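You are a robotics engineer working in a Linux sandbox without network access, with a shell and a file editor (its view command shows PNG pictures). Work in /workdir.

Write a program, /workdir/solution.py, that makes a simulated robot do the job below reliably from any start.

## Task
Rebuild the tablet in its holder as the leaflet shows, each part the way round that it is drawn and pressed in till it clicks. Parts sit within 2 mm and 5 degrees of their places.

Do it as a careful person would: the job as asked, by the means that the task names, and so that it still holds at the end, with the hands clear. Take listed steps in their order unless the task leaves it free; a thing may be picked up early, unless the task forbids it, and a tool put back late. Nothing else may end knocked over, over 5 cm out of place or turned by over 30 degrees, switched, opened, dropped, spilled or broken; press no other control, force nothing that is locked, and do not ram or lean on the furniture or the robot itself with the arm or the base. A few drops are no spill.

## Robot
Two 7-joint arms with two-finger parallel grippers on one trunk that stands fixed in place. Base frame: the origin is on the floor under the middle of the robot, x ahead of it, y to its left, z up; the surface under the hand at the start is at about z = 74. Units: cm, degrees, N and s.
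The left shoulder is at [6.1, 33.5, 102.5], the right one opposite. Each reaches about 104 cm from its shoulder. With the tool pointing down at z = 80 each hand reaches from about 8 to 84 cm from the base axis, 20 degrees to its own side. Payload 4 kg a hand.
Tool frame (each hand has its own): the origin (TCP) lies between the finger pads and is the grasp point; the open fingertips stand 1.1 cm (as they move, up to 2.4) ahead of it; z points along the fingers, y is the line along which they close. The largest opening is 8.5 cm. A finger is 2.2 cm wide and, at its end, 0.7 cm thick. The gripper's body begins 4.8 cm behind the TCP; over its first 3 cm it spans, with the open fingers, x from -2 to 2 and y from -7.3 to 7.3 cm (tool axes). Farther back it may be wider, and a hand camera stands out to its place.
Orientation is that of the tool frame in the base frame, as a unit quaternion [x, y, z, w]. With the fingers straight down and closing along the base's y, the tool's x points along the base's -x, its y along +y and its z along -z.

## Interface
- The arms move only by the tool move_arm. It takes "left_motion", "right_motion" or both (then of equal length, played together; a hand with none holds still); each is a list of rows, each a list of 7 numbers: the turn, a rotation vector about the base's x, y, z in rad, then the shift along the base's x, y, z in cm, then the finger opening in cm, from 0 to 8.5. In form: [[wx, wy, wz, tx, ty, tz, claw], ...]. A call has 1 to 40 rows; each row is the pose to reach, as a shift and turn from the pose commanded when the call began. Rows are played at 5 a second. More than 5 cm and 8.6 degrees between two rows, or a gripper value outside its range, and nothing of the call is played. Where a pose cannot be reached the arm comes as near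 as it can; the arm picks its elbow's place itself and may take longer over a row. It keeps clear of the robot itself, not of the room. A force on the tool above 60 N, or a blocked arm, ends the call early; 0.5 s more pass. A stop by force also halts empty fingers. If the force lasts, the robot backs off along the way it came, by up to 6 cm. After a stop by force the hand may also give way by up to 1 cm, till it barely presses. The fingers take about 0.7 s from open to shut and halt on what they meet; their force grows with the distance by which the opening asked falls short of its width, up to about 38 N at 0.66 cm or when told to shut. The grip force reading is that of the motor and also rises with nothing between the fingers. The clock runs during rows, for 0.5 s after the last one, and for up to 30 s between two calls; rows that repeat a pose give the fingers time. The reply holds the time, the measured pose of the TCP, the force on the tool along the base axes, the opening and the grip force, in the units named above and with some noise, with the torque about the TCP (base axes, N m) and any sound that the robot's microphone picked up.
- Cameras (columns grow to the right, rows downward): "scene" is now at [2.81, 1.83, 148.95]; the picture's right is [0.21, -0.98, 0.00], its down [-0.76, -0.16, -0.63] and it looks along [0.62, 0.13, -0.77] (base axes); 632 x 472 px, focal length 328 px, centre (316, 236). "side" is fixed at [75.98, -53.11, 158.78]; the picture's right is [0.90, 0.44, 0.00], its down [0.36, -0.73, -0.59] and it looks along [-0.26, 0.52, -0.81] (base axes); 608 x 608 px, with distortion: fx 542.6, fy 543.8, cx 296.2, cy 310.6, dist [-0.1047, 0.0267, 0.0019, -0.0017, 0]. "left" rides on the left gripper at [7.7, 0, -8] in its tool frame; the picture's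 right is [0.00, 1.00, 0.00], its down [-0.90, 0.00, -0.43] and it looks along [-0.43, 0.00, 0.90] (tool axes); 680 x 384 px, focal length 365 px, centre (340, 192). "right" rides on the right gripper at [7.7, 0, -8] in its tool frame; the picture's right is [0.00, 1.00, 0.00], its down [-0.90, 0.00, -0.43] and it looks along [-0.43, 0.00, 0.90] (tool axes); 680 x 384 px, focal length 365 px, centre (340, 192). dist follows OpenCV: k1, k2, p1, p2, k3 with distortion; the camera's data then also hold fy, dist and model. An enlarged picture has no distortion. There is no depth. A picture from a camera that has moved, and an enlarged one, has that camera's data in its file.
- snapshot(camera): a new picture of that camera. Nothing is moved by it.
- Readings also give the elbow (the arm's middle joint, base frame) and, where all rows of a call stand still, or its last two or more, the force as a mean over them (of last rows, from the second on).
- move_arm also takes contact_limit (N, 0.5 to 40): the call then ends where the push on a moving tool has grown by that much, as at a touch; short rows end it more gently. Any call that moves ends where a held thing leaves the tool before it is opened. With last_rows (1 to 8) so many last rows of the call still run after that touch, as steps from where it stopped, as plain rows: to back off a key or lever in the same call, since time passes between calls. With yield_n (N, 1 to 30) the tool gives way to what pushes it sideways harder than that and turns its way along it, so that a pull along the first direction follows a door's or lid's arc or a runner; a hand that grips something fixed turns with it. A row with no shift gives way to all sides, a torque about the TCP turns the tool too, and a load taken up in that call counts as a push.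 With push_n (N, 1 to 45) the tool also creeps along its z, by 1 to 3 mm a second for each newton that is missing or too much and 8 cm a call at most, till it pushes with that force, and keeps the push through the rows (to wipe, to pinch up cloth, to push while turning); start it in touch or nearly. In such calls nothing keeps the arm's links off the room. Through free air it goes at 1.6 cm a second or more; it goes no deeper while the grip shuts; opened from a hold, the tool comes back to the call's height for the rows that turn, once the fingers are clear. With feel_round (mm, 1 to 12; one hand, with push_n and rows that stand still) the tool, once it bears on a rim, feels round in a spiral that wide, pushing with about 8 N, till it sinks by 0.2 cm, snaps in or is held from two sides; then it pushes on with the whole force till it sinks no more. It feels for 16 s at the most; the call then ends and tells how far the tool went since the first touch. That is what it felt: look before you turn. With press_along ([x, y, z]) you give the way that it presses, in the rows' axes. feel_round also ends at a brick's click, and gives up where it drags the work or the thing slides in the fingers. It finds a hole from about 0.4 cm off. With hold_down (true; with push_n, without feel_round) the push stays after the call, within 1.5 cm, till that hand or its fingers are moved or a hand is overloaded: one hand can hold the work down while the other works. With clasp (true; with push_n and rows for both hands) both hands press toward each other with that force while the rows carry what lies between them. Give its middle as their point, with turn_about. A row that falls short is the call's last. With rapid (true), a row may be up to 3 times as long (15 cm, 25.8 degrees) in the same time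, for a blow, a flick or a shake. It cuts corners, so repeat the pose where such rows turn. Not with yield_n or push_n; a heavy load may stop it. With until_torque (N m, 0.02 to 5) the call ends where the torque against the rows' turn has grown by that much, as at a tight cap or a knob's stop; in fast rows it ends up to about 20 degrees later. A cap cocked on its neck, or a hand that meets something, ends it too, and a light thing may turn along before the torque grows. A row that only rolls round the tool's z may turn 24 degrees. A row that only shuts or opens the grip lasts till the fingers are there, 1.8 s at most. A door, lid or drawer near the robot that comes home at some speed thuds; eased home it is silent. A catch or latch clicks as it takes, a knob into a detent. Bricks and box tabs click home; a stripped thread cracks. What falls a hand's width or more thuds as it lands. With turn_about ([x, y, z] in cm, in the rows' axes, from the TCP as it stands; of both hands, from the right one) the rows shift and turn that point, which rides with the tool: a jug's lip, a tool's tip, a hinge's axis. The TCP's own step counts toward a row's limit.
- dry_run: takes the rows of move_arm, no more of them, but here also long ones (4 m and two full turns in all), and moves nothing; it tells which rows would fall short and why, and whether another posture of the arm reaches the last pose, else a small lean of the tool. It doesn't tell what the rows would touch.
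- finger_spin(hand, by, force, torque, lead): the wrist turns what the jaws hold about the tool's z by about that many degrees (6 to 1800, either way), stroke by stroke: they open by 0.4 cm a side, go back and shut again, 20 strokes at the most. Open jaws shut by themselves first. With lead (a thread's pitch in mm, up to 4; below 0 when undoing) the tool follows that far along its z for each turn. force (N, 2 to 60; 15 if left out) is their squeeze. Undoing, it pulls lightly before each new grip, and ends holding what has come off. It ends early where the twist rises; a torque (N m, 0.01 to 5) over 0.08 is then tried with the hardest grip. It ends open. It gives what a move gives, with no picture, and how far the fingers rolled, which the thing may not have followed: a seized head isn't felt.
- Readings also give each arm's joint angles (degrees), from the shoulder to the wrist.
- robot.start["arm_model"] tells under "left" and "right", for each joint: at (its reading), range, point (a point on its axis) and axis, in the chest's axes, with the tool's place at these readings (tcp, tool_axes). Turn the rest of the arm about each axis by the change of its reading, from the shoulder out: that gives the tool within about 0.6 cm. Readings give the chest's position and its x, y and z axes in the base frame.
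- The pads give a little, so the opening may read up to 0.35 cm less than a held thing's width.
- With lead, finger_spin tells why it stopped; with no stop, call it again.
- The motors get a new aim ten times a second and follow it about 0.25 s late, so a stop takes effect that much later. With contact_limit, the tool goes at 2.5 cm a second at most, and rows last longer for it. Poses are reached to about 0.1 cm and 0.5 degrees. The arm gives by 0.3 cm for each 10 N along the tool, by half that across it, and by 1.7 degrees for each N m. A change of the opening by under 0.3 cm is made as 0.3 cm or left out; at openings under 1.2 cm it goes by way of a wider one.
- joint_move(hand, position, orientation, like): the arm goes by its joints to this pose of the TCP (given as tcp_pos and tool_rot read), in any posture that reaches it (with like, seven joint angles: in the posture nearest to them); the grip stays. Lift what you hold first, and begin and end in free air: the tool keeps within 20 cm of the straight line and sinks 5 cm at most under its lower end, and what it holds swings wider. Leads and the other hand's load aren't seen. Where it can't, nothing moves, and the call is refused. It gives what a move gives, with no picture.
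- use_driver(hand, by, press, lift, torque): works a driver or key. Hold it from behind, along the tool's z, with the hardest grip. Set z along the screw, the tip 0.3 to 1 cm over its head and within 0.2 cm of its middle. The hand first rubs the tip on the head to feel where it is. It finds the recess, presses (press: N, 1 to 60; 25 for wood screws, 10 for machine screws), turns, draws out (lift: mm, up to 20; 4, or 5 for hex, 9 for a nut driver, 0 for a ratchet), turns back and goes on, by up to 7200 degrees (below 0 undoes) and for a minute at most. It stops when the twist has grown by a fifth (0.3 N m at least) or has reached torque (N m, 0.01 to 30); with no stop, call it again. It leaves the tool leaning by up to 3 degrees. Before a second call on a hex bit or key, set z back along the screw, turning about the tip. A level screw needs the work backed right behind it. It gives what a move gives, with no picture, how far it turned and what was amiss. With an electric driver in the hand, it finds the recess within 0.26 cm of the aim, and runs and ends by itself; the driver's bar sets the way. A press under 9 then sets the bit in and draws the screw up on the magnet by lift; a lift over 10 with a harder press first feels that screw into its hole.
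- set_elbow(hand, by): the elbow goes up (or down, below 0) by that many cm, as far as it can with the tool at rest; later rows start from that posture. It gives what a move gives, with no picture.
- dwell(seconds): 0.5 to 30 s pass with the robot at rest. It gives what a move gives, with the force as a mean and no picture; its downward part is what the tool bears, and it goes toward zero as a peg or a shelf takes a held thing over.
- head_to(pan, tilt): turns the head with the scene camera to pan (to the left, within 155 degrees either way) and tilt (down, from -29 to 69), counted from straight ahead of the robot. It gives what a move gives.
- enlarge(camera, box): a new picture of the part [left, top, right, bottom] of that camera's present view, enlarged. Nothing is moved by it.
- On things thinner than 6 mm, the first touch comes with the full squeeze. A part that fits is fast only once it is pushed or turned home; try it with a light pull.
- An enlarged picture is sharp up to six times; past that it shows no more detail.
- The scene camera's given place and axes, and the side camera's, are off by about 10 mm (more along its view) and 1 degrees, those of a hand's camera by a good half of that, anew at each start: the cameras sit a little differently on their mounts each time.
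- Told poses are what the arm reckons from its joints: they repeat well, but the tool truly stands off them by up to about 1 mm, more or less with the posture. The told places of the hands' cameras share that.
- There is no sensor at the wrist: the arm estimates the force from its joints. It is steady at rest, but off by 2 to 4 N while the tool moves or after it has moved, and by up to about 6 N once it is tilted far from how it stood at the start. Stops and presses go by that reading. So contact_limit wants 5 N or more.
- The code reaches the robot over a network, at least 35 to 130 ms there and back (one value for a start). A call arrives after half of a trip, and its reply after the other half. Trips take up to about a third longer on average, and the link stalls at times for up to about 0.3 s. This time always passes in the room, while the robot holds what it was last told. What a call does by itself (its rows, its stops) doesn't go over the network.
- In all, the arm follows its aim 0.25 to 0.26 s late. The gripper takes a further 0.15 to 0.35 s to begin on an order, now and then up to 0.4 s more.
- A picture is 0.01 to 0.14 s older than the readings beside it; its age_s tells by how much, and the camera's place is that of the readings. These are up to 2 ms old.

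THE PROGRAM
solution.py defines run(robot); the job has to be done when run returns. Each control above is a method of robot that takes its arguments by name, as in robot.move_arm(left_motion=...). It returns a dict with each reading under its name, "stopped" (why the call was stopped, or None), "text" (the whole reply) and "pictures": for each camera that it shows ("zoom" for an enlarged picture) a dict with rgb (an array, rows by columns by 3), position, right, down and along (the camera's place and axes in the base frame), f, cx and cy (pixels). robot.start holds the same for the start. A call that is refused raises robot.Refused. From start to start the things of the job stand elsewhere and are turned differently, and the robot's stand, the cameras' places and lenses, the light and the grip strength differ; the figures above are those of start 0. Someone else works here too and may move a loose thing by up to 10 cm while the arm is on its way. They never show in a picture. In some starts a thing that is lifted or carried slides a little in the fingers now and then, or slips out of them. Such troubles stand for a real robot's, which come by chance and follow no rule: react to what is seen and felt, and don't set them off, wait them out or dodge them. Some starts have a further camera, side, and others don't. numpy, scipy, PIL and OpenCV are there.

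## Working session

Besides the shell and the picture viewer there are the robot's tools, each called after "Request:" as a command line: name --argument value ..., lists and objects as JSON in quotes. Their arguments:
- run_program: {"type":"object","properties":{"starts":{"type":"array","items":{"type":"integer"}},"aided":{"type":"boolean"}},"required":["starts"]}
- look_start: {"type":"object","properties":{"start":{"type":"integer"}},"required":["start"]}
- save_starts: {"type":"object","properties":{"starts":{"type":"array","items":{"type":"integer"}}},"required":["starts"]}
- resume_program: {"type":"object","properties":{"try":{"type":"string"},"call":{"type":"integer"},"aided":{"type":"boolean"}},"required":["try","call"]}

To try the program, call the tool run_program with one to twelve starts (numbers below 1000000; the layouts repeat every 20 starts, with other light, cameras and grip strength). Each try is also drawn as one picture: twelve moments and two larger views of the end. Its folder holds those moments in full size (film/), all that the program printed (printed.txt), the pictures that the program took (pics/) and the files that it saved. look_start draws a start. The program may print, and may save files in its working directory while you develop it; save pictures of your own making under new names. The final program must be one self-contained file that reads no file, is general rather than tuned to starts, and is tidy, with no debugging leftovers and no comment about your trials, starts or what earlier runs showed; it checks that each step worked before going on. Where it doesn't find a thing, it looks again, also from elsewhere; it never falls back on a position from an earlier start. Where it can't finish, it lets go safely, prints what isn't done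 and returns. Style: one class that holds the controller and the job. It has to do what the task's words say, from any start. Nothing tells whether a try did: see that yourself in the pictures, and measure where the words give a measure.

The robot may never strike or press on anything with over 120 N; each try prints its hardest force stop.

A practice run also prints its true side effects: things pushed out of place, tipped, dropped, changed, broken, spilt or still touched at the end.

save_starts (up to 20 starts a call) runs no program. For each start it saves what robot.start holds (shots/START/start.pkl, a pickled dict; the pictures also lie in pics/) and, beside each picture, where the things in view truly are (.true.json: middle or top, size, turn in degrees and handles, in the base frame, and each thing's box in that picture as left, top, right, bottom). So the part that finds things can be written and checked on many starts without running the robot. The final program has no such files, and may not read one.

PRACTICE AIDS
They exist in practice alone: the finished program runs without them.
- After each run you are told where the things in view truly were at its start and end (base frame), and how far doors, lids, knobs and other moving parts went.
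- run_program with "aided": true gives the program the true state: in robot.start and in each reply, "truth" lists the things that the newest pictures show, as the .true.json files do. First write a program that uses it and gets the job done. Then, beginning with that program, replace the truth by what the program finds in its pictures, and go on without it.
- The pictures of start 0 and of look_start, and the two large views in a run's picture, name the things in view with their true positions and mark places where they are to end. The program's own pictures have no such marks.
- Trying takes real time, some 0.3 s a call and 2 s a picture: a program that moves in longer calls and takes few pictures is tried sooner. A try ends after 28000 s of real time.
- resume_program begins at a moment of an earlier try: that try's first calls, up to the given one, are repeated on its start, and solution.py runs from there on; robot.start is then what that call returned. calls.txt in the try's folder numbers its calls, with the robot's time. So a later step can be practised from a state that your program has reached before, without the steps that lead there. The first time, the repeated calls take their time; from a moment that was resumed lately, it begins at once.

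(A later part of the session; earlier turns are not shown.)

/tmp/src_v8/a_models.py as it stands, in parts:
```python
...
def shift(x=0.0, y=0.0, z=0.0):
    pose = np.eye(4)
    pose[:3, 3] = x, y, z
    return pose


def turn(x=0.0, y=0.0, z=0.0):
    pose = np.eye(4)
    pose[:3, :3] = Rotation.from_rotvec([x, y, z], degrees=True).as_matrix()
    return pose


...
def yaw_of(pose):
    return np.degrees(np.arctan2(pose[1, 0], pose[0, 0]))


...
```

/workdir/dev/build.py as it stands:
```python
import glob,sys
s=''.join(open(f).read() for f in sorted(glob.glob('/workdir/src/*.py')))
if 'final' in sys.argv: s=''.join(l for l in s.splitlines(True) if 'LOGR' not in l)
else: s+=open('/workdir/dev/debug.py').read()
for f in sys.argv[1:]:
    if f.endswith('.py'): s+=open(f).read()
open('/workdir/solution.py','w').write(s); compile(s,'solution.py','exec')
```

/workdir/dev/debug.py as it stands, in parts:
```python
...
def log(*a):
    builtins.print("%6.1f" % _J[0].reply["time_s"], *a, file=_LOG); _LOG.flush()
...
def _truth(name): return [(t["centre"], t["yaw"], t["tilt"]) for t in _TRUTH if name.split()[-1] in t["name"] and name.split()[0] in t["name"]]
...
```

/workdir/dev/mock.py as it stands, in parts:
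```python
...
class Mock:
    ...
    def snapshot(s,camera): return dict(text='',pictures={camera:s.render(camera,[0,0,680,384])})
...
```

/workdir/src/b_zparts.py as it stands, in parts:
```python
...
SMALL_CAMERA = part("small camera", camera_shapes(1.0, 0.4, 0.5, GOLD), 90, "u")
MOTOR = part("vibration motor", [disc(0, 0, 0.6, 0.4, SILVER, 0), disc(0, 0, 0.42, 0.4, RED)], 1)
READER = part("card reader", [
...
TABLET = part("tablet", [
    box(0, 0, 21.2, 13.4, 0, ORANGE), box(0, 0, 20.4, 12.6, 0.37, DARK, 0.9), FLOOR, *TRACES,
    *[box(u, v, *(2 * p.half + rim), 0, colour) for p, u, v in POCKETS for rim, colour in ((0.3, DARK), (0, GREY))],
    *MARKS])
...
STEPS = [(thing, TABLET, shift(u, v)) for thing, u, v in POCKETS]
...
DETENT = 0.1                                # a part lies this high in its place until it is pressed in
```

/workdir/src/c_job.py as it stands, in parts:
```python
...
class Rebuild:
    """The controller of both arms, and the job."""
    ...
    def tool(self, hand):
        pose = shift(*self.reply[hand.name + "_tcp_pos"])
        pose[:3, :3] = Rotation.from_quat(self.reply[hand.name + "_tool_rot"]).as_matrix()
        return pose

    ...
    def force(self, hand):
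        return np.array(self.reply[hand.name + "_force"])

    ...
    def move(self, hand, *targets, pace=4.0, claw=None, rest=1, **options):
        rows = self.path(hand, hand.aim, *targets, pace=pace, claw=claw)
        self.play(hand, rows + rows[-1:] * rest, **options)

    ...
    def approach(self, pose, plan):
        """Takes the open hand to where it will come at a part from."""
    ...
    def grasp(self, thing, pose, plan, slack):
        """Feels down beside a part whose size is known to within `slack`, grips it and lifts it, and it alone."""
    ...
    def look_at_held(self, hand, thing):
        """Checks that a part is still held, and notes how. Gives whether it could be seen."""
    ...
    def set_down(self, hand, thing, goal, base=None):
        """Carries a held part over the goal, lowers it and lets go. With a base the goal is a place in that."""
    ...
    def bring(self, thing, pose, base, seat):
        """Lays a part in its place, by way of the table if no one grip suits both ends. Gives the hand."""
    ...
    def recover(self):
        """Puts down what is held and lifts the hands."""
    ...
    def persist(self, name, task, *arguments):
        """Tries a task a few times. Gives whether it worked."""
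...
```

View /workdir/dev/a.png

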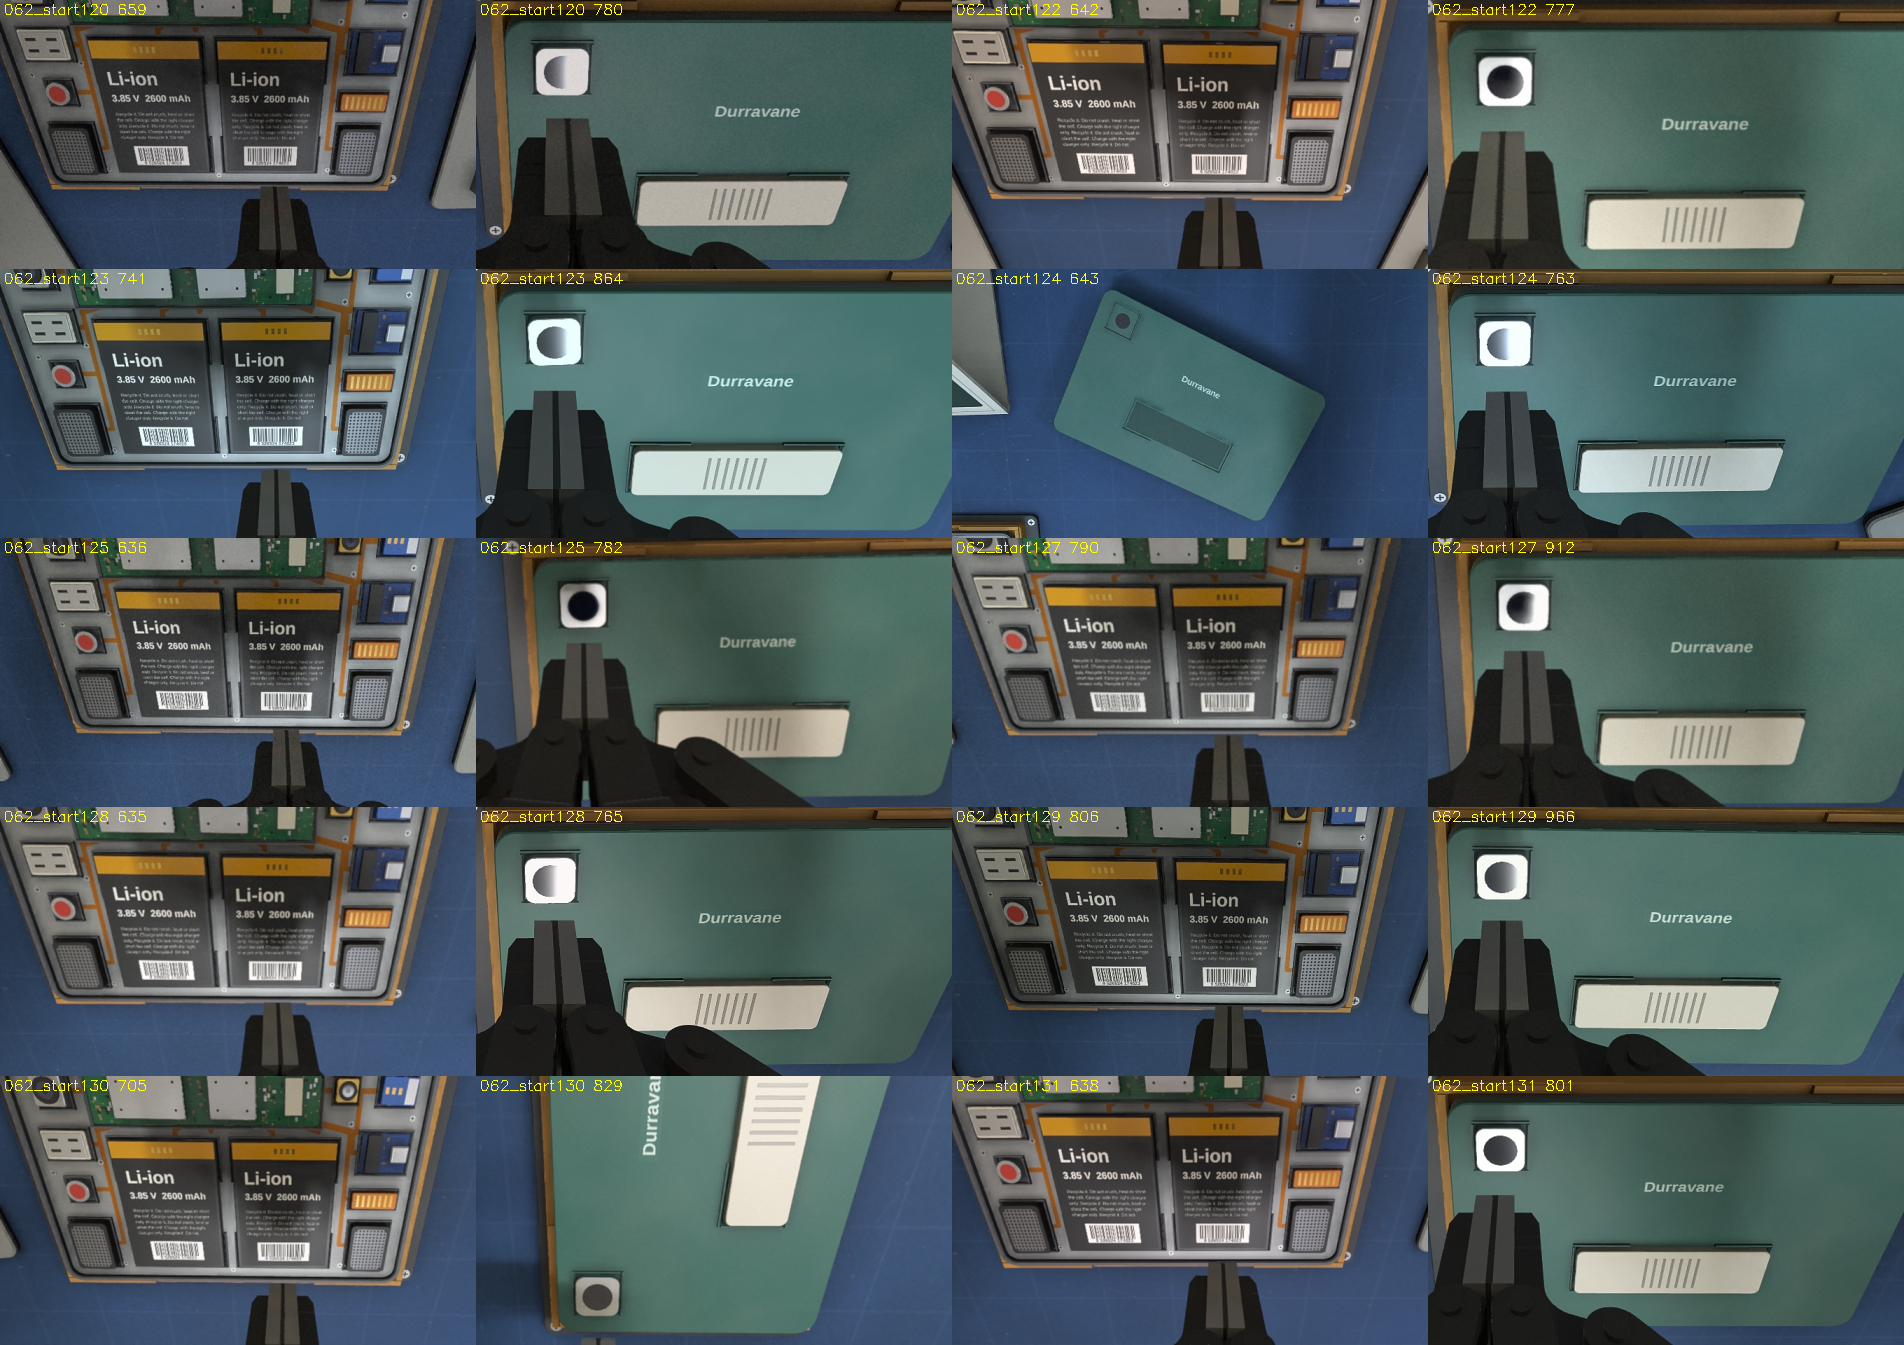

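```bash
cd /workdir && cat > dev/p_motor.py <<'E'

_rel = Rebuild.release
_LAST = [None]
def _mt(self, hand):
    self.robot.snapshot(camera=hand.name)
    t = _truth("vibration motor")
    return t[0] if t else None
def _rel2(self, hand, opening=0.3):
    a = _mt(self, hand); err = self.tool(hand)[:3, 3] - hand.aim[:3, 3]; F = self.force(hand)
    _rel(self, hand, opening)
    _LAST[0] = (a, _mt(self, hand), err.round(2).tolist(), F.round(1).tolist())
Rebuild.release = _rel2
VARIANTS = [0.3, 0.2, 0.12]
def main(robot):
    j = Rebuild(robot); j.persist("tablet", j.prepare)
    home = j.loose[MOTOR.name][0].copy(); pose = home.copy(); seat = STEPS[5][2]
    for trial in range(18):
        MOTOR.clear = VARIANTS[trial % 3]
        ang = np.radians(45 + 90 * (trial // 3) + 20 * (trial // 12))
        try:
            hand = j.bring(MOTOR, pose, TABLET, shift(0.05 * np.cos(ang), 0.05 * np.sin(ang)) @ seat)
            a, b, err, F = _LAST[0]
            log("TRIAL", MOTOR.clear, a and b and round(b[1] - a[1]), a, b, err, F)
        except Setback as e:
            log("FAIL", trial, e); j.recover(); break
        for again in range(4):
            try:
                c = _mt(j, hand)
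                inside = j.poses["tablet"] @ shift(z=DETENT) @ seat
                plan = j.plan(MOTOR, inside, home, 24, "uv")
                plan.grip = shift(z=0.17 + 0.03 * again) @ plan.grip
                j.approach(inside, plan)
                j.grasp(MOTOR, inside, plan, 0.3)
                j.move(plan.hand, shift(z=1.5) @ plan.hand.aim, pace=0.5)
                j.look_at_held(plan.hand, MOTOR)
                j.set_down(plan.hand, MOTOR, home)
                break
            except Setback as e:
                log("MISS", trial, e); j.recover()
        else:
            break
        c = _LAST[0][1]
        pose = shift(c[0][0], c[0][1], c[0][2] - 0.2) @ turn(z=yaw_of(home))
        if abs(pose[2, 3] - home[2, 3]) < 0.3: pose[2, 3] = home[2, 3]
E
python3 dev/build.py dev/p_motor.py
```

```text
(no output)
```

Request:
run_program --starts '[123,128,120]' --aided true

```text
start 123: the program ran to its end; ended at 185 s after 113 calls; force stops 0; side effects: none; picture: runs/063_start123/film.png
truly, at the start (base frame, cm): main board middle [68.0, 34.3, 75.7], turned -115.0 degrees; large camera middle [71.6, -17.3, 75.8], turned -115.0 degrees; small camera middle [62.2, -25.5, 75.8], turned -115.0 degrees; card reader middle [65.3, -32.8, 75.7], turned -19.0 degrees; vibration motor middle [59.1, -18.3, 75.7], turned -110.0 degrees; headphone socket middle [66.4, -15.2, 75.8], turned -109.0 degrees; charging board middle [57.0, -23.4, 75.7], turned -110.0 degrees; antenna module middle [69.5, -22.5, 75.7], turned -23.0 degrees; loudspeaker middle [61.2, -13.1, 75.8], turned -111.0 degrees; loudspeaker middle [54.9, -28.6, 75.8], turned -109.0 degrees; tablet battery middle [62.3, 42.3, 75.7], turned -114.0 degrees; tablet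 battery middle [58.2, 33.6, 75.7], turned -114.0 degrees; wide shield middle [67.4, -27.6, 75.7], turned -21.0 degrees; small shield middle [60.1, -30.7, 75.7], turned -115.0 degrees; back cover middle [86.9, -15.6, 77.0], turned -90.0 degrees; camera window middle [64.3, -20.4, 75.7], turned -115.0 degrees
truly, at the end (base frame, cm): main board middle [68.0, 34.3, 75.7], turned -115.0 degrees; large camera middle [71.6, -17.3, 75.8], turned -115.0 degrees; small camera middle [62.2, -25.5, 75.8], turned -115.0 degrees; card reader middle [65.3, -32.8, 75.7], turned -19.0 degrees; vibration motor middle [62.6, 15.6, 76.3], turned -27.0 degrees; headphone socket middle [66.4, -15.2, 75.8], turned -109.0 degrees; charging board middle [57.0, -23.4, 75.7], turned -110.0 degrees; antenna module middle [69.5, -22.5, 75.7], turned -23.0 degrees; loudspeaker middle [61.2, -13.1, 75.8], turned -111.0 degrees; loudspeaker middle [54.9, -28.6, 75.8], turned -109.0 degrees; tablet battery middle [62.3, 42.3, 75.7], turned -114.0 degrees; tablet battery middle [58.2, 33.6, 75.7], turned -114.0 degrees; wide shield middle [67.4, -27.6, 75.7], turned -21.0 degrees; small shield middle [60.1, -30.7, 75.7], turned -115.0 degrees; back cover middle [86.9, -15.6, 77.0], turned -90.0 degrees; camera window middle [64.3, -20.4, 75.7], turned -115.0 degrees
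0 lines; [] []

start 128: the program ran to its end; ended at 447 s after 353 calls; force stops 0; side effects: none; picture: runs/063_start128/film.png
truly, at the start (base frame, cm): main board middle [73.4, 26.0, 75.7], turned -88.0 degrees; large camera middle [63.3, -27.5, 75.8], turned -109.0 degrees; small camera middle [54.8, -36.7, 75.8], turned -109.0 degrees; card reader middle [58.6, -43.7, 75.7], turned -13.0 degrees; vibration motor middle [50.9, -29.8, 75.7], turned -104.0 degrees; headphone socket middle [57.9, -26.0, 75.8], turned -104.0 degrees; charging board middle [49.4, -35.2, 75.7], turned -105.0 degrees; antenna module middle [61.7, -32.9, 75.7], turned -17.0 degrees; loudspeaker middle [52.5, -24.4, 75.8], turned -105.0 degrees; loudspeaker middle [47.8, -40.6, 75.8], turned -103.0 degrees; tablet battery middle [64.6, 30.5, 75.7], turned -87.0 degrees; tablet battery middle [64.9, 20.9, 75.7], turned -86.0 degrees; wide shield middle [60.1, -38.3, 75.7], turned -15.0 degrees; small shield middle [53.2, -42.1, 75.7], turned -109.0 degrees; back cover middle [80.7, -30.2, 77.0], turned -102.0 degrees; camera window middle [56.3, -31.4, 75.7], turned -109.0 degrees
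truly, at the end (base frame, cm): main board middle [73.4, 26.0, 75.7], turned -88.0 degrees; large camera middle [63.3, -27.5, 75.8], turned -109.0 degrees; small camera middle [54.8, -36.7, 75.8], turned -109.0 degrees; card reader middle [58.6, -43.7, 75.7], turned -13.0 degrees; vibration motor middle [51.9, -26.4, 74.8], turned -111.0 degrees; headphone socket middle [57.9, -26.0, 75.8], turned -104.0 degrees; charging board middle [49.4, -35.2, 75.7], turned -105.0 degrees; antenna module middle [61.7, -32.9, 75.7], turned -17.0 degrees; loudspeaker middle [52.5, -24.4, 75.8], turned -105.0 degrees; loudspeaker middle [47.8, -40.6, 75.8], turned -103.0 degrees; tablet battery middle [64.6, 30.5, 75.7], turned -87.0 degrees; tablet battery middle [64.9, 20.9, 75.7], turned -86.0 degrees; wide shield middle [60.1, -38.3, 75.7], turned -15.0 degrees; small shield middle [53.2, -42.1, 75.7], turned -109.0 degrees; back cover middle [80.7, -30.2, 77.0], turned -102.0 degrees; camera window middle [56.3, -31.4, 75.7], turned -109.0 degrees
0 lines; [] []

start 120: the program ran to its end; ended at 945 s after 758 calls; force stops 0; side effects: none; picture: runs/063_start120/film.png
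truly, at the start (base frame, cm): main board middle [59.0, 38.5, 75.7], turned -80.0 degrees; large camera middle [65.0, -5.4, 75.8], turned -91.0 degrees; small camera middle [59.6, -16.7, 75.8], turned -92.0 degrees; card reader middle [65.4, -22.2, 75.7], turned 5.0 degrees; vibration motor middle [53.9, -11.3, 75.7], turned -87.0 degrees; headphone socket middle [59.4, -5.5, 75.8], turned -86.0 degrees; charging board middle [54.0, -16.9, 75.7], turned -87.0 degrees; antenna module middle [65.1, -11.0, 75.7], turned 1.0 degrees; loudspeaker middle [53.8, -5.7, 75.8], turned -88.0 degrees; loudspeaker middle [54.2, -22.5, 75.8], turned -85.0 degrees; tablet battery middle [49.7, 41.8, 75.7], turned -79.0 degrees; tablet battery middle [51.3, 32.3, 75.7], turned -79.0 degrees; wide shield middle [65.2, -16.6, 75.7], turned 2.0 degrees; small shield middle [59.8, -22.3, 75.7], turned -92.0 degrees; back cover middle [82.5, -14.1, 77.0], turned -96.0 degrees; camera window middle [59.5, -11.1, 75.7], turned -91.0 degrees
truly, at the end (base frame, cm): main board middle [59.0, 38.5, 75.7], turned -80.0 degrees; large camera middle [65.0, -5.4, 75.8], turned -91.0 degrees; small camera middle [59.6, -16.7, 75.8], turned -92.0 degrees; card reader middle [65.4, -22.2, 75.7], turned 5.0 degrees; vibration motor middle [54.0, -11.3, 75.7], turned -75.0 degrees; headphone socket middle [59.4, -5.5, 75.8], turned -86.0 degrees; charging board middle [54.0, -16.9, 75.7], turned -87.0 degrees; antenna module middle [65.1, -11.0, 75.7], turned 1.0 degrees; loudspeaker middle [53.8, -5.7, 75.8], turned -88.0 degrees; loudspeaker middle [54.2, -22.5, 75.8], turned -85.0 degrees; tablet battery middle [49.7, 41.8, 75.7], turned -79.0 degrees; tablet battery middle [51.3, 32.3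, 75.7], turned -79.0 degrees; wide shield middle [65.2, -16.6, 75.7], turned 2.0 degrees; small shield middle [59.8, -22.3, 75.7], turned -92.0 degrees; back cover middle [82.5, -14.1, 77.0], turned -96.0 degrees; camera window middle [59.5, -11.1, 75.7], turned -91.0 degrees
0 lines; [] []
```

```bash
cd /workdir && cp backups/solution_v13.py solution.py; for d in runs/063_*; do echo $d; grep -h "TRIAL\|FAIL\|MISS" $d/log.txt | cut -c1-220; done
```

```text
runs/063_start120
 139.0 TRIAL 0.3 18 ([59.6, 19.9, 76.5], -90.0, 1) ([59.5, 20.0, 76.3], -72.0, 0) [0.05, -0.03, -0.01] [-0.6, -0.4, 0.0]
 184.9 TRIAL 0.2 -2 ([59.6, 19.8, 76.6], -73.0, 1) ([59.5, 20.0, 76.3], -75.0, 0) [-0.01, -0.03, 0.0] [0.8, 1.2, 3.4]
 231.8 TRIAL 0.12 0 ([59.6, 20.0, 76.4], -76.0, 2) ([59.6, 20.0, 76.3], -76.0, 0) [0.02, 0.05, 0.08] [0.2, 1.3, 2.8]
 279.6 TRIAL 0.3 3 ([59.6, 20.0, 76.5], -72.0, 2) ([59.5, 20.0, 76.3], -69.0, 0) [-0.01, -0.04, -0.01] [0.2, 0.9, 1.7]
 325.9 TRIAL 0.2 -1 ([59.6, 20.0, 76.4], -69.0, 2) ([59.6, 20.0, 76.3], -70.0, 0) [-0.02, 0.0, 0.0] [1.0, 1.1, 1.5]
 373.0 TRIAL 0.12 0 ([59.5, 20.0, 76.4], -71.0, 2) ([59.5, 20.0, 76.3], -71.0, 0) [-0.03, -0.02, 0.04] [-1.1, 0.5, 2.8]
 419.4 TRIAL 0.3 -8 ([59.4, 20.0, 76.6], -71.0, 1) ([59.5, 20.0, 76.3], -79.0, 0) [-0.04, -0.0, 0.01] [0.8, 0.4, 2.5]
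 464.9 TRIAL 0.2 -1 ([59.5, 20.0, 76.4], -79.0, 1) ([59.5, 20.0, 76.3], -80.0, 0) [-0.03, -0.01, -0.02] [0.6, -1.4, 0.7]
 512.2 TRIAL 0.12 0 ([59.4, 20.0, 76.4], -79.0, 0) ([59.5, 20.0, 76.3], -79.0, 0) [-0.02, 0.03, 0.08] [-1.7, 0.2, 2.4]
 557.5 TRIAL 0.3 0 ([59.5, 19.9, 76.6], -79.0, 0) ([59.5, 20.0, 76.3], -79.0, 0) [0.02, -0.01, 0.04] [2.1, -0.3, 1.9]
 604.4 TRIAL 0.2 0 ([59.4, 20.0, 76.4], -79.0, 1) ([59.4, 20.0, 76.3], -79.0, 0) [-0.02, 0.01, 0.08] [0.6, 0.2, 2.6]
 650.5 TRIAL 0.12 0 ([59.4, 19.9, 76.4], -79.0, 0) ([59.4, 20.0, 76.3], -79.0, 0) [0.02, 0.0, 0.08] [0.0, 2.2, 2.0]
 696.4 TRIAL 0.3 -4 ([59.5, 19.9, 76.6], -79.0, 1) ([59.4, 20.0, 76.3], -83.0, 0) [-0.02, -0.03, 0.05] [-0.6, 0.1, 2.5]
 743.0 TRIAL 0.2 1 ([59.5, 19.9, 76.4], -82.0, 2) ([59.5, 20.0, 76.3], -81.0, 0) [-0.02, 0.02, 0.06] [1.5, 2.2, -0.1]
 788.4 TRIAL 0.12 1 ([59.5, 19.9, 76.4], -80.0, 0) ([59.5, 20.0, 76.3], -79.0, 0) [-0.03, -0.0, 0.09] [1.5, 0.1, 1.2]
 833.1 TRIAL 0.3 1 ([59.5, 19.9, 76.6], -79.0, 3) ([59.5, 20.0, 76.3], -78.0, 0) [-0.06, 0.01, 0.06] [1.1, 1.6, 2.4]
 878.1 TRIAL 0.2 1 ([59.5, 19.9, 76.5], -78.0, 1) ([59.5, 20.0, 76.3], -77.0, 0) [0.01, -0.03, 0.11] [-0.9, 1.1, -0.2]
 923.4 TRIAL 0.12 -1 ([59.5, 19.9, 76.5], -78.0, 0) ([59.5, 19.8, 76.3], -79.0, 4) [-0.01, 0.04, 0.11] [0.4, 3.1, 2.5]
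runs/063_start123
 142.7 TRIAL 0.3 -10 ([64.6, 15.0, 76.6], -90.0, 2) ([64.5, 15.0, 76.3], -100.0, 0) [-0.01, 0.0, -0.05] [1.8, 1.6, -1.7]
 180.6 FAIL 1 the left arm stopped: stopped in row 15 (left hand): the held thing left the tool; the commanded pose is now the measured one
runs/063_start128
 154.9 TRIAL 0.3 0 ([59.6, 5.0, 76.5], -91.0, 2) ([59.6, 5.0, 76.3], -91.0, 0) [0.05, -0.01, -0.02] [0.7, -0.5, 2.1]
 195.9 TRIAL 0.2 0 ([59.5, 5.1, 76.4], -91.0, 2) ([59.5, 5.0, 76.3], -91.0, 0) [0.0, 0.03, 0.01] [0.0, 0.9, 3.0]
 236.6 TRIAL 0.12 0 ([59.5, 5.0, 76.4], -92.0, 1) ([59.5, 5.0, 76.3], -92.0, 0) [0.03, -0.02, 0.06] [-0.1, -0.4, 5.2]
 278.3 TRIAL 0.3 -6 ([59.5, 5.1, 76.6], -93.0, 1) ([59.5, 5.0, 76.3], -99.0, 0) [-0.03, 0.0, 0.02] [-0.4, -0.7, 2.7]
 319.2 TRIAL 0.2 0 ([59.6, 5.0, 76.4], -100.0, 2) ([59.6, 5.0, 76.3], -100.0, 0) [0.0, -0.05, 0.02] [0.6, -0.8, 2.0]
 359.3 TRIAL 0.12 0 ([59.5, 5.1, 76.4], -101.0, 2) ([59.5, 5.1, 76.3], -101.0, 0) [0.04, 0.0, 0.09] [0.7, 1.2, 4.3]
 400.2 TRIAL 0.3 0 ([59.4, 5.1, 76.4], -102.0, 1) ([59.4, 5.1, 76.3], -102.0, 0) [-0.03, 0.01, -0.01] [1.6, -1.0, 3.3]
 413.5 MISS 6 the right arm stopped: stopped in row 15 (right hand): the held thing left the tool; the commanded pose is now the measured one
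 424.4 MISS 6 the grip missed it
 434.2 MISS 6 the grip missed it
 443.9 MISS 6 the grip missed it
```

```bash
cd /workdir && sed -i 's/disc(0, 0, 0.42, 0.4, RED)\], 1)$/disc(0, 0, 0.42, 0.4, RED)], 1, clear=0.2)/' src/b_zparts.py && python3 dev/build.py final && awk 'length>120' solution.py; grep -c LOGR solution.py; diff solution.py backups/solution_v13.py; cp solution.py backups/solution_v14.py; rm -rf backups/src_v14; cp -r src backups/src_v14
```

```text
0
484c484
< MOTOR = part("vibration motor", [disc(0, 0, 0.6, 0.4, SILVER, 0), disc(0, 0, 0.42, 0.4, RED)], 1, clear=0.2)
---
> MOTOR = part("vibration motor", [disc(0, 0, 0.6, 0.4, SILVER, 0), disc(0, 0, 0.42, 0.4, RED)], 1)
```

Request:
run_program --starts '[132,134,135,136,138,139,146,153,157,181]'

```text
start 132: the program ran to its end; ended at 977 s after 726 calls; force stops 0; side effects: none; picture: runs/064_start132/film.png
truly, at the start (base frame, cm): main board middle [74.3, 28.1, 75.7], turned -87.0 degrees; large camera middle [57.4, -20.4, 75.8], turned -100.0 degrees; small camera middle [50.5, -30.8, 75.8], turned -100.0 degrees; card reader middle [55.3, -37.1, 75.7], turned -4.0 degrees; vibration motor middle [45.6, -24.6, 75.7], turned -96.0 degrees; headphone socket middle [51.9, -19.7, 75.8], turned -95.0 degrees; charging board middle [44.9, -30.1, 75.7], turned -96.0 degrees; antenna module middle [56.7, -26.0, 75.7], turned -8.0 degrees; loudspeaker middle [46.3, -19.0, 75.8], turned -96.0 degrees; loudspeaker middle [44.2, -35.7, 75.8], turned -94.0 degrees; tablet battery middle [65.5, 32.5, 75.7], turned -86.0 degrees; tablet battery middle [66.0, 22.9, 75.7], turned -86.0 degrees; wide shield middle [56.0, -31.5, 75.7], turned -7.0 degrees; small shield middle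 [49.8, -36.4, 75.7], turned -100.0 degrees; back cover middle [73.9, -28.3, 77.0], turned -114.0 degrees; camera window middle [51.2, -25.3, 75.7], turned -100.0 degrees
truly, at the end (base frame, cm): main board middle [64.2, 2.8, 76.2], turned -90.0 degrees; large camera middle [64.4, 10.0, 76.3], turned -90.0 degrees; small camera middle [64.5, -4.0, 76.2], turned -90.0 degrees; card reader middle [61.9, 10.0, 76.2], turned -90.0 degrees; vibration motor middle [59.5, 10.0, 76.2], turned -91.0 degrees; headphone socket middle [64.5, -6.4, 76.2], turned -91.0 degrees; charging board middle [61.6, -6.2, 76.2], turned -90.0 degrees; antenna module middle [59.1, -6.0, 76.2], turned -90.0 degrees; loudspeaker middle [56.2, -6.0, 76.3], turned -90.0 degrees; loudspeaker middle [56.2, 10.0, 76.3], turned -90.0 degrees; tablet battery middle [58.5, -1.1, 76.2], turned -90.0 degrees; tablet battery middle [58.5, 5.1, 76.2], turned -90.0 degrees; wide shield middle [64.2, 5.4, 76.3], turned -90.0 degrees; small shield middle [64.2, 1.4, 76.3], turned -90.0 degrees; back cover middle [60.0, 2.0, 76.6], turned -90.0 degrees; camera window middle [64.5, 10.0, 77.0], turned -90.0 degrees
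The tablet is rebuilt.

start 134: the program ran to its end; ended at 1196 s after 850 calls; force stops 0; side effects: none; picture: runs/064_start134/film.png
truly, at the start (base frame, cm): main board middle [63.0, 27.6, 75.7], turned -84.0 degrees; large camera middle [65.4, -27.2, 75.8], turned -119.0 degrees; small camera middle [55.4, -34.8, 75.8], turned -119.0 degrees; card reader middle [58.0, -42.3, 75.7], turned -23.0 degrees; vibration motor middle [52.9, -27.3, 75.7], turned -114.0 degrees; headphone socket middle [60.4, -24.8, 75.8], turned -113.0 degrees; charging board middle [50.4, -32.4, 75.7], turned -114.0 degrees; antenna module middle [62.9, -32.3, 75.7], turned -26.0 degrees; loudspeaker middle [55.3, -22.3, 75.8], turned -115.0 degrees; loudspeaker middle [48.0, -37.4, 75.8], turned -113.0 degrees; tablet battery middle [53.9, 31.4, 75.7], turned -82.0 degrees; tablet battery middle [55.0, 21.9, 75.7], turned -82.0 degrees; wide shield middle [60.5, -37.3, 75.7], turned -25.0 degrees; small shield middle [53.0, -39.9, 75.7], turned -119.0 degrees; back cover middle [80.2, -29.2, 77.0], turned -99.0 degrees; camera window middle [57.9, -29.8, 75.7], turned -118.0 degrees
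truly, at the end (base frame, cm): main board middle [64.2, -2.2, 76.2], turned -90.0 degrees; large camera middle [64.4, 5.0, 76.3], turned -89.0 degrees; small camera middle [64.5, -9.0, 76.2], turned -89.0 degrees; card reader middle [61.9, 5.0, 76.2], turned -89.0 degrees; vibration motor middle [59.5, 5.0, 76.2], turned -91.0 degrees; headphone socket middle [64.5, -11.4, 76.2], turned -90.0 degrees; charging board middle [61.6, -11.2, 76.2], turned -89.0 degrees; antenna module middle [59.1, -11.0, 76.2], turned -90.0 degrees; loudspeaker middle [56.2, 5.0, 76.3], turned -90.0 degrees; loudspeaker middle [56.2, -11.0, 76.3], turned -90.0 degrees; tablet battery middle [58.5, -6.1, 76.2], turned -90.0 degrees; tablet battery middle [58.5, 0.1, 76.2], turned -90.0 degrees; wide shield middle [64.2, 0.4, 76.3], turned -90.0 degrees; small shield middle [64.2, -3.6, 76.3], turned -90.0 degrees; back cover middle [60.0, -3.0, 76.6], turned -90.0 degrees; camera window middle [64.4, 5.0, 77.0], turned -90.0 degrees
loudspeaker: the right arm stopped: stopped in row 6 (right hand): the held thing left the tool; the commanded pose is now the measured one
loudspeaker: it had to be turned over
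battery: the left arm stopped: stopped in row 8 (left hand): the held thing left the tool; the commanded pose is now the measured one
white plate: the left arm stopped: stopped in row 12 (left hand): the held thing left the tool; the commanded pose is now the measured one
The tablet is rebuilt.

start 135: the program ran to its end; ended at 1200 s after 829 calls; force stops 0; side effects: none; picture: runs/064_start135/film.png
truly, at the start (base frame, cm): main board middle [78.3, 28.2, 75.7], turned -93.0 degrees; large camera middle [59.5, -22.3, 75.8], turned -92.0 degrees; small camera middle [54.1, -33.6, 75.8], turned -92.0 degrees; card reader middle [59.8, -39.1, 75.7], turned 4.0 degrees; vibration motor middle [48.4, -28.1, 75.7], turned -87.0 degrees; headphone socket middle [53.9, -22.4, 75.8], turned -86.0 degrees; charging board middle [48.5, -33.7, 75.7], turned -87.0 degrees; antenna module middle [59.6, -27.9, 75.7], turned 1.0 degrees; loudspeaker middle [48.3, -22.5, 75.8], turned -88.0 degrees; loudspeaker middle [48.6, -39.3, 75.8], turned -86.0 degrees; tablet battery middle [70.0, 33.5, 75.7], turned -92.0 degrees; tablet battery middle [69.4, 23.9, 75.7], turned -92.0 degrees; wide shield middle [59.7, -33.5, 75.7], turned 2.0 degrees; small shield middle [54.2, -39.2, 75.7], turned -92.0 degrees; back cover middle [83.5, -34.7, 77.0], turned -63.0 degrees; camera window middle [54.0, -28.0, 75.7], turned -91.0 degrees
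truly, at the end (base frame, cm): main board middle [69.2, -2.2, 76.2], turned -90.0 degrees; large camera middle [69.4, 5.0, 76.3], turned -90.0 degrees; small camera middle [69.5, -9.0, 76.2], turned -91.0 degrees; card reader middle [66.9, 5.0, 76.2], turned -91.0 degrees; vibration motor middle [64.5, 5.0, 76.2], turned -90.0 degrees; headphone socket middle [69.5, -11.4, 76.2], turned -90.0 degrees; charging board middle [66.6, -11.2, 76.2], turned -89.0 degrees; antenna module middle [64.1, -11.0, 76.2], turned -90.0 degrees; loudspeaker middle [61.2, -11.0, 76.3], turned -90.0 degrees; loudspeaker middle [61.2, 5.0, 76.3], turned -90.0 degrees; tablet battery middle [63.5, -6.1, 76.2], turned -90.0 degrees; tablet battery middle [63.5, 0.1, 76.2], turned -90.0 degrees; wide shield middle [69.2, 0.4, 76.3], turned -90.0 degrees; small shield middle [69.2, -3.6, 76.3], turned -89.0 degrees; back cover middle [65.0, -3.0, 76.6], turned -90.0 degrees; camera window middle [69.4, 5.0, 77.0], turned -92.0 degrees
wide shield: the right arm stopped: stopped in row 7 (right hand): the held thing left the tool; the commanded pose is now the measured one
wide shield: there is no room for the fingers
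wide shield: there is no room for the fingers
wide shield: it had to be drawn clear
wide shield: there is no room for the fingers
The tablet is rebuilt.

start 136: the program ran to its end; ended at 1074 s after 757 calls; force stops 0; side effects: none; picture: runs/064_start136/film.png
truly, at the start (base frame, cm): main board middle [62.3, 39.1, 75.7], turned -101.0 degrees; large camera middle [59.4, -9.0, 75.8], turned -110.0 degrees; small camera middle [50.8, -18.1, 75.8], turned -110.0 degrees; card reader middle [54.5, -25.1, 75.7], turned -14.0 degrees; vibration motor middle [47.1, -11.1, 75.7], turned -105.0 degrees; headphone socket middle [54.0, -7.4, 75.8], turned -104.0 degrees; charging board middle [45.4, -16.5, 75.7], turned -105.0 degrees; antenna module middle [57.8, -14.4, 75.7], turned -17.0 degrees; loudspeaker middle [48.7, -5.7, 75.8], turned -106.0 degrees; loudspeaker middle [43.8, -21.8, 75.8], turned -104.0 degrees; tablet battery middle [54.8, 45.5, 75.7], turned -100.0 degrees; tablet battery middle [52.9, 36.1, 75.7], turned -100.0 degrees; wide shield middle [56.1, -19.7, 75.7], turned -16.0 degrees; small shield middle [49.1, -23.5, 75.7], turned -110.0 degrees; back cover middle [71.1, -23.8, 77.0], turned -89.0 degrees; camera window middle [52.4, -12.7, 75.7], turned -109.0 degrees
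truly, at the end (base frame, cm): main board middle [64.2, 12.8, 76.2], turned -90.0 degrees; large camera middle [64.4, 20.0, 76.3], turned -90.0 degrees; card reader middle [61.9, 20.0, 76.2], turned -89.0 degrees; vibration motor middle [59.5, 20.0, 76.2], turned -91.0 degrees; headphone socket middle [64.5, 3.6, 76.2], turned -89.0 degrees; charging board middle [61.6, 3.8, 76.2], turned -90.0 degrees; antenna module middle [59.1, 4.0, 76.2], turned -90.0 degrees; loudspeaker middle [56.2, 20.0, 76.3], turned -90.0 degrees; loudspeaker middle [56.2, 4.0, 76.3], turned -90.0 degrees; tablet battery middle [58.5, 8.9, 76.2], turned -90.0 degrees; tablet battery middle [58.5, 15.1, 76.2], turned -90.0 degrees; wide shield middle [64.2, 15.4, 76.3], turned -90.0 degrees; small shield middle [64.2, 11.4, 76.3], turned -90.0 degrees; back cover middle [60.0, 12.0, 76.6], turned -90.0 degrees; camera window middle [64.4, 20.0, 77.0], turned -90.0 degrees; stand plate middle [57.8, 12.0, 77.0], turned -90.0 degrees
wide shield: the left arm stopped: stopped in row 15 (left hand): the held thing left the tool; the commanded pose is now the measured one
The tablet is rebuilt.

start 138: the program ran to its end; ended at 980 s after 706 calls; force stops 0; side effects: none; picture: runs/064_start138/film.png
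truly, at the start (base frame, cm): main board middle [69.4, 29.7, 75.7], turned -98.0 degrees; large camera middle [67.0, -20.6, 75.8], turned -91.0 degrees; small camera middle [61.8, -31.9, 75.8], turned -91.0 degrees; card reader middle [67.5, -37.4, 75.7], turned 5.0 degrees; vibration motor middle [56.0, -26.5, 75.7], turned -87.0 degrees; headphone socket middle [61.4, -20.7, 75.8], turned -86.0 degrees; charging board middle [56.2, -32.1, 75.7], turned -87.0 degrees; antenna module middle [67.2, -26.2, 75.7], turned 1.0 degrees; loudspeaker middle [55.8, -20.9, 75.8], turned -87.0 degrees; loudspeaker middle [56.3, -37.7, 75.8], turned -85.0 degrees; tablet battery middle [61.5, 35.6, 75.7], turned -97.0 degrees; tablet battery middle [60.2, 26.1, 75.7], turned -97.0 degrees; wide shield middle [67.4, -31.8, 75.7], turned 2.0 degrees; small shield middle [61.9, -37.5, 75.7], turned -91.0 degrees; back cover middle [80.5, -29.5, 77.0], turned -79.0 degrees; camera window middle [61.6, -26.3, 75.7], turned -91.0 degrees
truly, at the end (base frame, cm): main board middle [64.2, 2.8, 76.2], turned -90.0 degrees; large camera middle [64.4, 10.0, 76.3], turned -90.0 degrees; card reader middle [61.9, 10.0, 76.2], turned -89.0 degrees; headphone socket middle [64.5, -6.4, 76.2], turned -90.0 degrees; charging board middle [61.6, -6.2, 76.2], turned -90.0 degrees; antenna module middle [59.1, -6.0, 76.2], turned -90.0 degrees; loudspeaker middle [56.2, -6.0, 76.3], turned -89.0 degrees; loudspeaker middle [56.2, 10.0, 76.3], turned -90.0 degrees; tablet battery middle [58.5, -1.1, 76.2], turned -90.0 degrees; tablet battery middle [58.5, 5.1, 76.2], turned -90.0 degrees; wide shield middle [64.2, 5.4, 76.3], turned -90.0 degrees; small shield middle [64.2, 1.4, 76.3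], turned -90.0 degrees; back cover middle [60.0, 2.0, 76.6], turned -90.0 degrees; camera window middle [64.4, 10.0, 77.0], turned -89.0 degrees; stand plate middle [57.8, 2.0, 77.0], turned -90.0 degrees; parts board middle [61.2, 30.8, 74.7], turned -98.0 degrees
The tablet is rebuilt.

start 139: the program ran to its end; ended at 1033 s after 759 calls; force stops 0; side effects: none; picture: runs/064_start139/film.png
truly, at the start (base frame, cm): main board middle [65.3, 39.6, 75.7], turned -63.0 degrees; large camera middle [60.6, -13.7, 75.8], turned -90.0 degrees; small camera middle [55.7, -25.2, 75.8], turned -90.0 degrees; card reader middle [61.6, -30.5, 75.7], turned 6.0 degrees; vibration motor middle [49.8, -19.9, 75.7], turned -85.0 degrees; headphone socket middle [55.0, -14.0, 75.8], turned -84.0 degrees; charging board middle [50.1, -25.5, 75.7], turned -85.0 degrees; antenna module middle [60.9, -19.3, 75.7], turned 3.0 degrees; loudspeaker middle [49.5, -14.3, 75.8], turned -86.0 degrees; loudspeaker middle [50.4, -31.1, 75.8], turned -84.0 degrees; tablet battery middle [55.4, 40.0, 75.7], turned -62.0 degrees; tablet battery middle [59.7, 31.5, 75.7], turned -62.0 degrees; wide shield middle [61.3, -24.9, 75.7], turned 4.0 degrees; small shield middle [56.0, -30.8, 75.7], turned -90.0 degrees; back cover middle [84.3, -13.9, 77.0], turned -73.0 degrees; camera window middle [55.4, -19.6, 75.7], turned -89.0 degrees
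truly, at the end (base frame, cm): main board middle [64.2, 7.8, 76.2], turned -90.0 degrees; headphone socket middle [64.5, -1.4, 76.2], turned -90.0 degrees; charging board middle [61.6, -1.2, 76.2], turned -90.0 degrees; antenna module middle [59.1, -1.0, 76.2], turned -90.0 degrees; loudspeaker middle [56.2, 15.0, 76.3], turned -90.0 degrees; loudspeaker middle [56.2, -1.0, 76.3], turned -90.0 degrees; tablet battery middle [58.5, 3.9, 76.2], turned -90.0 degrees; tablet battery middle [58.5, 10.1, 76.2], turned -90.0 degrees; wide shield middle [64.2, 10.4, 76.3], turned -90.0 degrees; small shield middle [64.2, 6.4, 76.3], turned -90.0 degrees; back cover middle [60.0, 7.0, 76.6], turned -90.0 degrees; camera window middle [64.4, 15.0, 77.0], turned -89.0 degrees; stand plate middle [57.8, 7.0, 77.0], turned -90.0 degrees; parts board middle [57.9, 35.9, 74.7], turned -63.0 degrees; parts board middle [55.5, -22.4, 74.9], turned -87.0 degrees
camera window: it found no way there; nothing moved
The tablet is rebuilt.

start 146: the program ran to its end; ended at 1394 s after 984 calls; force stops 0; side effects: none; picture: runs/064_start146/film.png
truly, at the start (base frame, cm): main board middle [77.4, 39.7, 75.7], turned -81.0 degrees; large camera middle [73.0, -11.7, 75.8], turned -125.0 degrees; small camera middle [62.2, -18.2, 75.8], turned -126.0 degrees; card reader middle [63.9, -25.9, 75.7], turned -29.0 degrees; vibration motor middle [60.5, -10.5, 75.7], turned -121.0 degrees; headphone socket middle [68.2, -8.7, 75.8], turned -120.0 degrees; charging board middle [57.5, -15.2, 75.7], turned -121.0 degrees; antenna module middle [70.0, -16.5, 75.7], turned -33.0 degrees; loudspeaker middle [63.5, -5.7, 75.8], turned -122.0 degrees; loudspeaker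 middle [54.5, -19.9, 75.8], turned -119.0 degrees; tablet battery middle [68.2, 43.1, 75.7], turned -80.0 degrees; tablet battery middle [69.6, 33.6, 75.7], turned -80.0 degrees; wide shield middle [67.0, -21.2, 75.7], turned -32.0 degrees; small shield middle [59.2, -22.9, 75.7], turned -125.0 degrees; back cover middle [96.5, -13.5, 77.0], turned -114.0 degrees; camera window middle [65.2, -13.5, 75.7], turned -125.0 degrees
truly, at the end (base frame, cm): main board middle [74.2, 12.7, 76.3], turned -90.0 degrees; large camera middle [74.4, 19.9, 76.3], turned -90.0 degrees; small camera middle [74.5, 5.9, 76.4], turned -90.0 degrees; card reader middle [71.9, 19.9, 76.2], turned -90.0 degrees; vibration motor middle [69.5, 19.8, 76.2], turned -90.0 degrees; headphone socket middle [74.5, 3.5, 76.4], turned -90.0 degrees; charging board middle [71.6, 3.7, 76.4], turned -89.0 degrees; antenna module middle [69.1, 3.8, 76.4], turned -90.0 degrees; loudspeaker middle [66.2, 3.8, 76.5], turned -90.0 degrees; loudspeaker middle [66.2, 19.8, 76.3], turned -89.0 degrees; tablet battery middle [68.5, 8.7, 76.4], turned -90.0 degrees; tablet battery middle [68.5, 14.9, 76.3], turned -90.0 degrees; wide shield middle [74.2, 15.3, 76.4], turned -90.0 degrees; small shield middle [74.2, 11.3, 76.4], turned -90.0 degrees; back cover middle [70.0, 11.9, 76.7], turned -90.0 degrees; camera window middle [74.4, 19.9, 77.1], turned -90.0 degrees
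card reader: the grip missed it
charging board: it does not go into its place
The tablet is rebuilt.

start 153: the program ran to its end; ended at 1187 s after 856 calls; force stops 0; side effects: none; picture: runs/064_start153/film.png
truly, at the start (base frame, cm): main board middle [78.6, 41.5, 75.7], turned -62.0 degrees; large camera middle [71.8, -17.2, 75.8], turned -114.0 degrees; small camera middle [62.6, -25.7, 75.8], turned -114.0 degrees; card reader middle [65.8, -32.9, 75.7], turned -18.0 degrees; vibration motor middle [59.4, -18.5, 75.7], turned -109.0 degrees; headphone socket middle [66.6, -15.2, 75.8], turned -108.0 degrees; charging board middle [57.4, -23.7, 75.7], turned -109.0 degrees; antenna module middle [69.8, -22.5, 75.7], turned -21.0 degrees; loudspeaker middle [61.4, -13.2, 75.8], turned -110.0 degrees; loudspeaker middle [55.4, -28.9, 75.8], turned -108.0 degrees; tablet battery middle [68.7, 41.8, 75.7], turned -61.0 degrees; tablet battery middle [73.2, 33.3, 75.7], turned -61.0 degrees; wide shield middle [67.8, -27.7, 75.7], turned -20.0 degrees; small shield middle [60.6, -30.9, 75.7], turned -114.0 degrees; back cover middle [91.7, -22.3, 77.0], turned -75.0 degrees; camera window middle [64.6, -20.5, 75.7], turned -113.0 degrees
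truly, at the end (base frame, cm): main board middle [74.2, 7.8, 76.2], turned -90.0 degrees; large camera middle [74.4, 15.0, 76.3], turned -90.0 degrees; small camera middle [74.5, 1.0, 76.2], turned -90.0 degrees; card reader middle [71.9, 15.0, 76.2], turned -90.0 degrees; vibration motor middle [69.5, 15.0, 76.2], turned -92.0 degrees; headphone socket middle [74.5, -1.4, 76.2], turned -90.0 degrees; charging board middle [71.6, -1.2, 76.2], turned -90.0 degrees; antenna module middle [69.1, -1.0, 76.2], turned -90.0 degrees; loudspeaker middle [66.2, 15.0, 76.3], turned -90.0 degrees; loudspeaker middle [66.2, -1.0, 76.3], turned -90.0 degrees; tablet battery middle [68.5, 3.9, 76.2], turned -90.0 degrees; tablet battery middle [68.5, 10.1, 76.2], turned -90.0 degrees; wide shield middle [74.2, 10.4, 76.3], turned -90.0 degrees; small shield middle [74.2, 6.4, 76.3], turned -90.0 degrees; back cover middle [70.0, 7.0, 76.6], turned -90.0 degrees; camera window middle [74.4, 15.0, 77.0], turned -91.0 degrees
large camera: the grip missed it
The tablet is rebuilt.

start 157: the program ran to its end; ended at 1047 s after 729 calls; force stops 0; side effects: none; picture: runs/064_start157/film.png
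truly, at the start (base frame, cm): main board middle [63.4, 33.2, 75.7], turned -102.0 degrees; large camera middle [65.9, -15.3, 75.8], turned -126.0 degrees; small camera middle [55.1, -21.6, 75.8], turned -126.0 degrees; card reader middle [56.7, -29.3, 75.7], turned -30.0 degrees; vibration motor middle [53.4, -13.9, 75.7], turned -121.0 degrees; headphone socket middle [61.2, -12.2, 75.8], turned -120.0 degrees; charging board middle [50.4, -18.5, 75.7], turned -121.0 degrees; antenna module middle [62.8, -20.0, 75.7], turned -34.0 degrees; loudspeaker middle [56.5, -9.2, 75.8], turned -122.0 degrees; loudspeaker middle [47.3, -23.2, 75.8], turned -120.0 degrees; tablet battery middle [56.1, 39.8, 75.7], turned -101.0 degrees; tablet battery middle [54.0, 30.4, 75.7], turned -101.0 degrees; wide shield middle [59.8, -24.6, 75.7], turned -32.0 degrees; small shield middle [52.0, -26.3, 75.7], turned -126.0 degrees; back cover middle [79.1, -18.5, 77.0], turned -92.0 degrees; camera window middle [58.1, -16.9, 75.7], turned -126.0 degrees
truly, at the end (base frame, cm): main board middle [69.2, 7.8, 76.2], turned -90.0 degrees; large camera middle [69.4, 15.0, 76.3], turned -90.0 degrees; small camera middle [69.5, 1.0, 76.2], turned -90.0 degrees; card reader middle [66.9, 15.0, 76.2], turned -90.0 degrees; vibration motor middle [64.5, 15.0, 76.2], turned -109.0 degrees; headphone socket middle [69.5, -1.4, 76.2], turned -89.0 degrees; charging board middle [66.6, -1.2, 76.2], turned -90.0 degrees; antenna module middle [64.1, -1.0, 76.2], turned -90.0 degrees; loudspeaker middle [61.2, -1.0, 76.3], turned -90.0 degrees; loudspeaker middle [61.2, 15.0, 76.3], turned -90.0 degrees; tablet battery middle [63.5, 3.9, 76.2], turned -90.0 degrees; tablet battery middle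 [63.5, 10.1, 76.2], turned -90.0 degrees; wide shield middle [69.2, 10.4, 76.3], turned -90.0 degrees; small shield middle [69.2, 6.4, 76.3], turned -90.0 degrees; back cover middle [65.0, 7.0, 76.6], turned -90.0 degrees; camera window middle [69.4, 15.1, 77.0], turned -90.0 degrees
The tablet is rebuilt.

start 181: the program ran to its end; ended at 988 s after 712 calls; force stops 0; side effects: none; picture: runs/064_start181/film.png
truly, at the start (base frame, cm): main board middle [66.3, 22.9, 75.7], turned -91.0 degrees; large camera middle [59.7, -21.0, 75.8], turned -83.0 degrees; small camera middle [56.1, -33.0, 75.8], turned -83.0 degrees; card reader middle [62.6, -37.5, 75.7], turned 13.0 degrees; vibration motor middle [49.6, -28.5, 75.7], turned -78.0 degrees; headphone socket middle [54.1, -22.0, 75.8], turned -77.0 degrees; charging board middle [50.6, -34.0, 75.7], turned -78.0 degrees; antenna module middle [60.6, -26.5, 75.7], turned 10.0 degrees; loudspeaker middle [48.6, -23.0, 75.8], turned -79.0 degrees; loudspeaker middle [51.6, -39.5, 75.8], turned -77.0 degrees; tablet battery middle [57.9, 27.9, 75.7], turned -90.0 degrees; tablet battery middle [57.6, 18.3, 75.7], turned -90.0 degrees; wide shield middle [61.6, -32.0, 75.7], turned 11.0 degrees; small shield middle [57.1, -38.5, 75.7], turned -83.0 degrees; back cover middle [78.3, -28.9, 77.0], turned -114.0 degrees; camera window middle [55.1, -27.5, 75.7], turned -82.0 degrees
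truly, at the end (base frame, cm): main board middle [69.2, -2.2, 76.2], turned -90.0 degrees; large camera middle [69.4, 5.0, 76.3], turned -89.0 degrees; small camera middle [69.5, -9.0, 76.2], turned -91.0 degrees; card reader middle [66.9, 5.0, 76.2], turned -90.0 degrees; vibration motor middle [64.5, 5.0, 76.2], turned -90.0 degrees; headphone socket middle [69.5, -11.4, 76.2], turned -90.0 degrees; charging board middle [66.6, -11.2, 76.2], turned -91.0 degrees; antenna module middle [64.1, -11.0, 76.2], turned -91.0 degrees; loudspeaker middle [61.2, -11.0, 76.3], turned -90.0 degrees; loudspeaker middle [61.2, 5.0, 76.3], turned -90.0 degrees; tablet battery middle [63.5, -6.1, 76.2], turned -90.0 degrees; tablet battery middle [63.5, 0.1, 76.2], turned -90.0 degrees; wide shield middle [69.2, 0.4, 76.3], turned -90.0 degrees; small shield middle [69.2, -3.6, 76.3], turned -90.0 degrees; back cover middle [65.0, -3.0, 76.6], turned -90.0 degrees; camera window middle [69.5, 5.0, 77.0], turned -91.0 degrees
The tablet is rebuilt.
```

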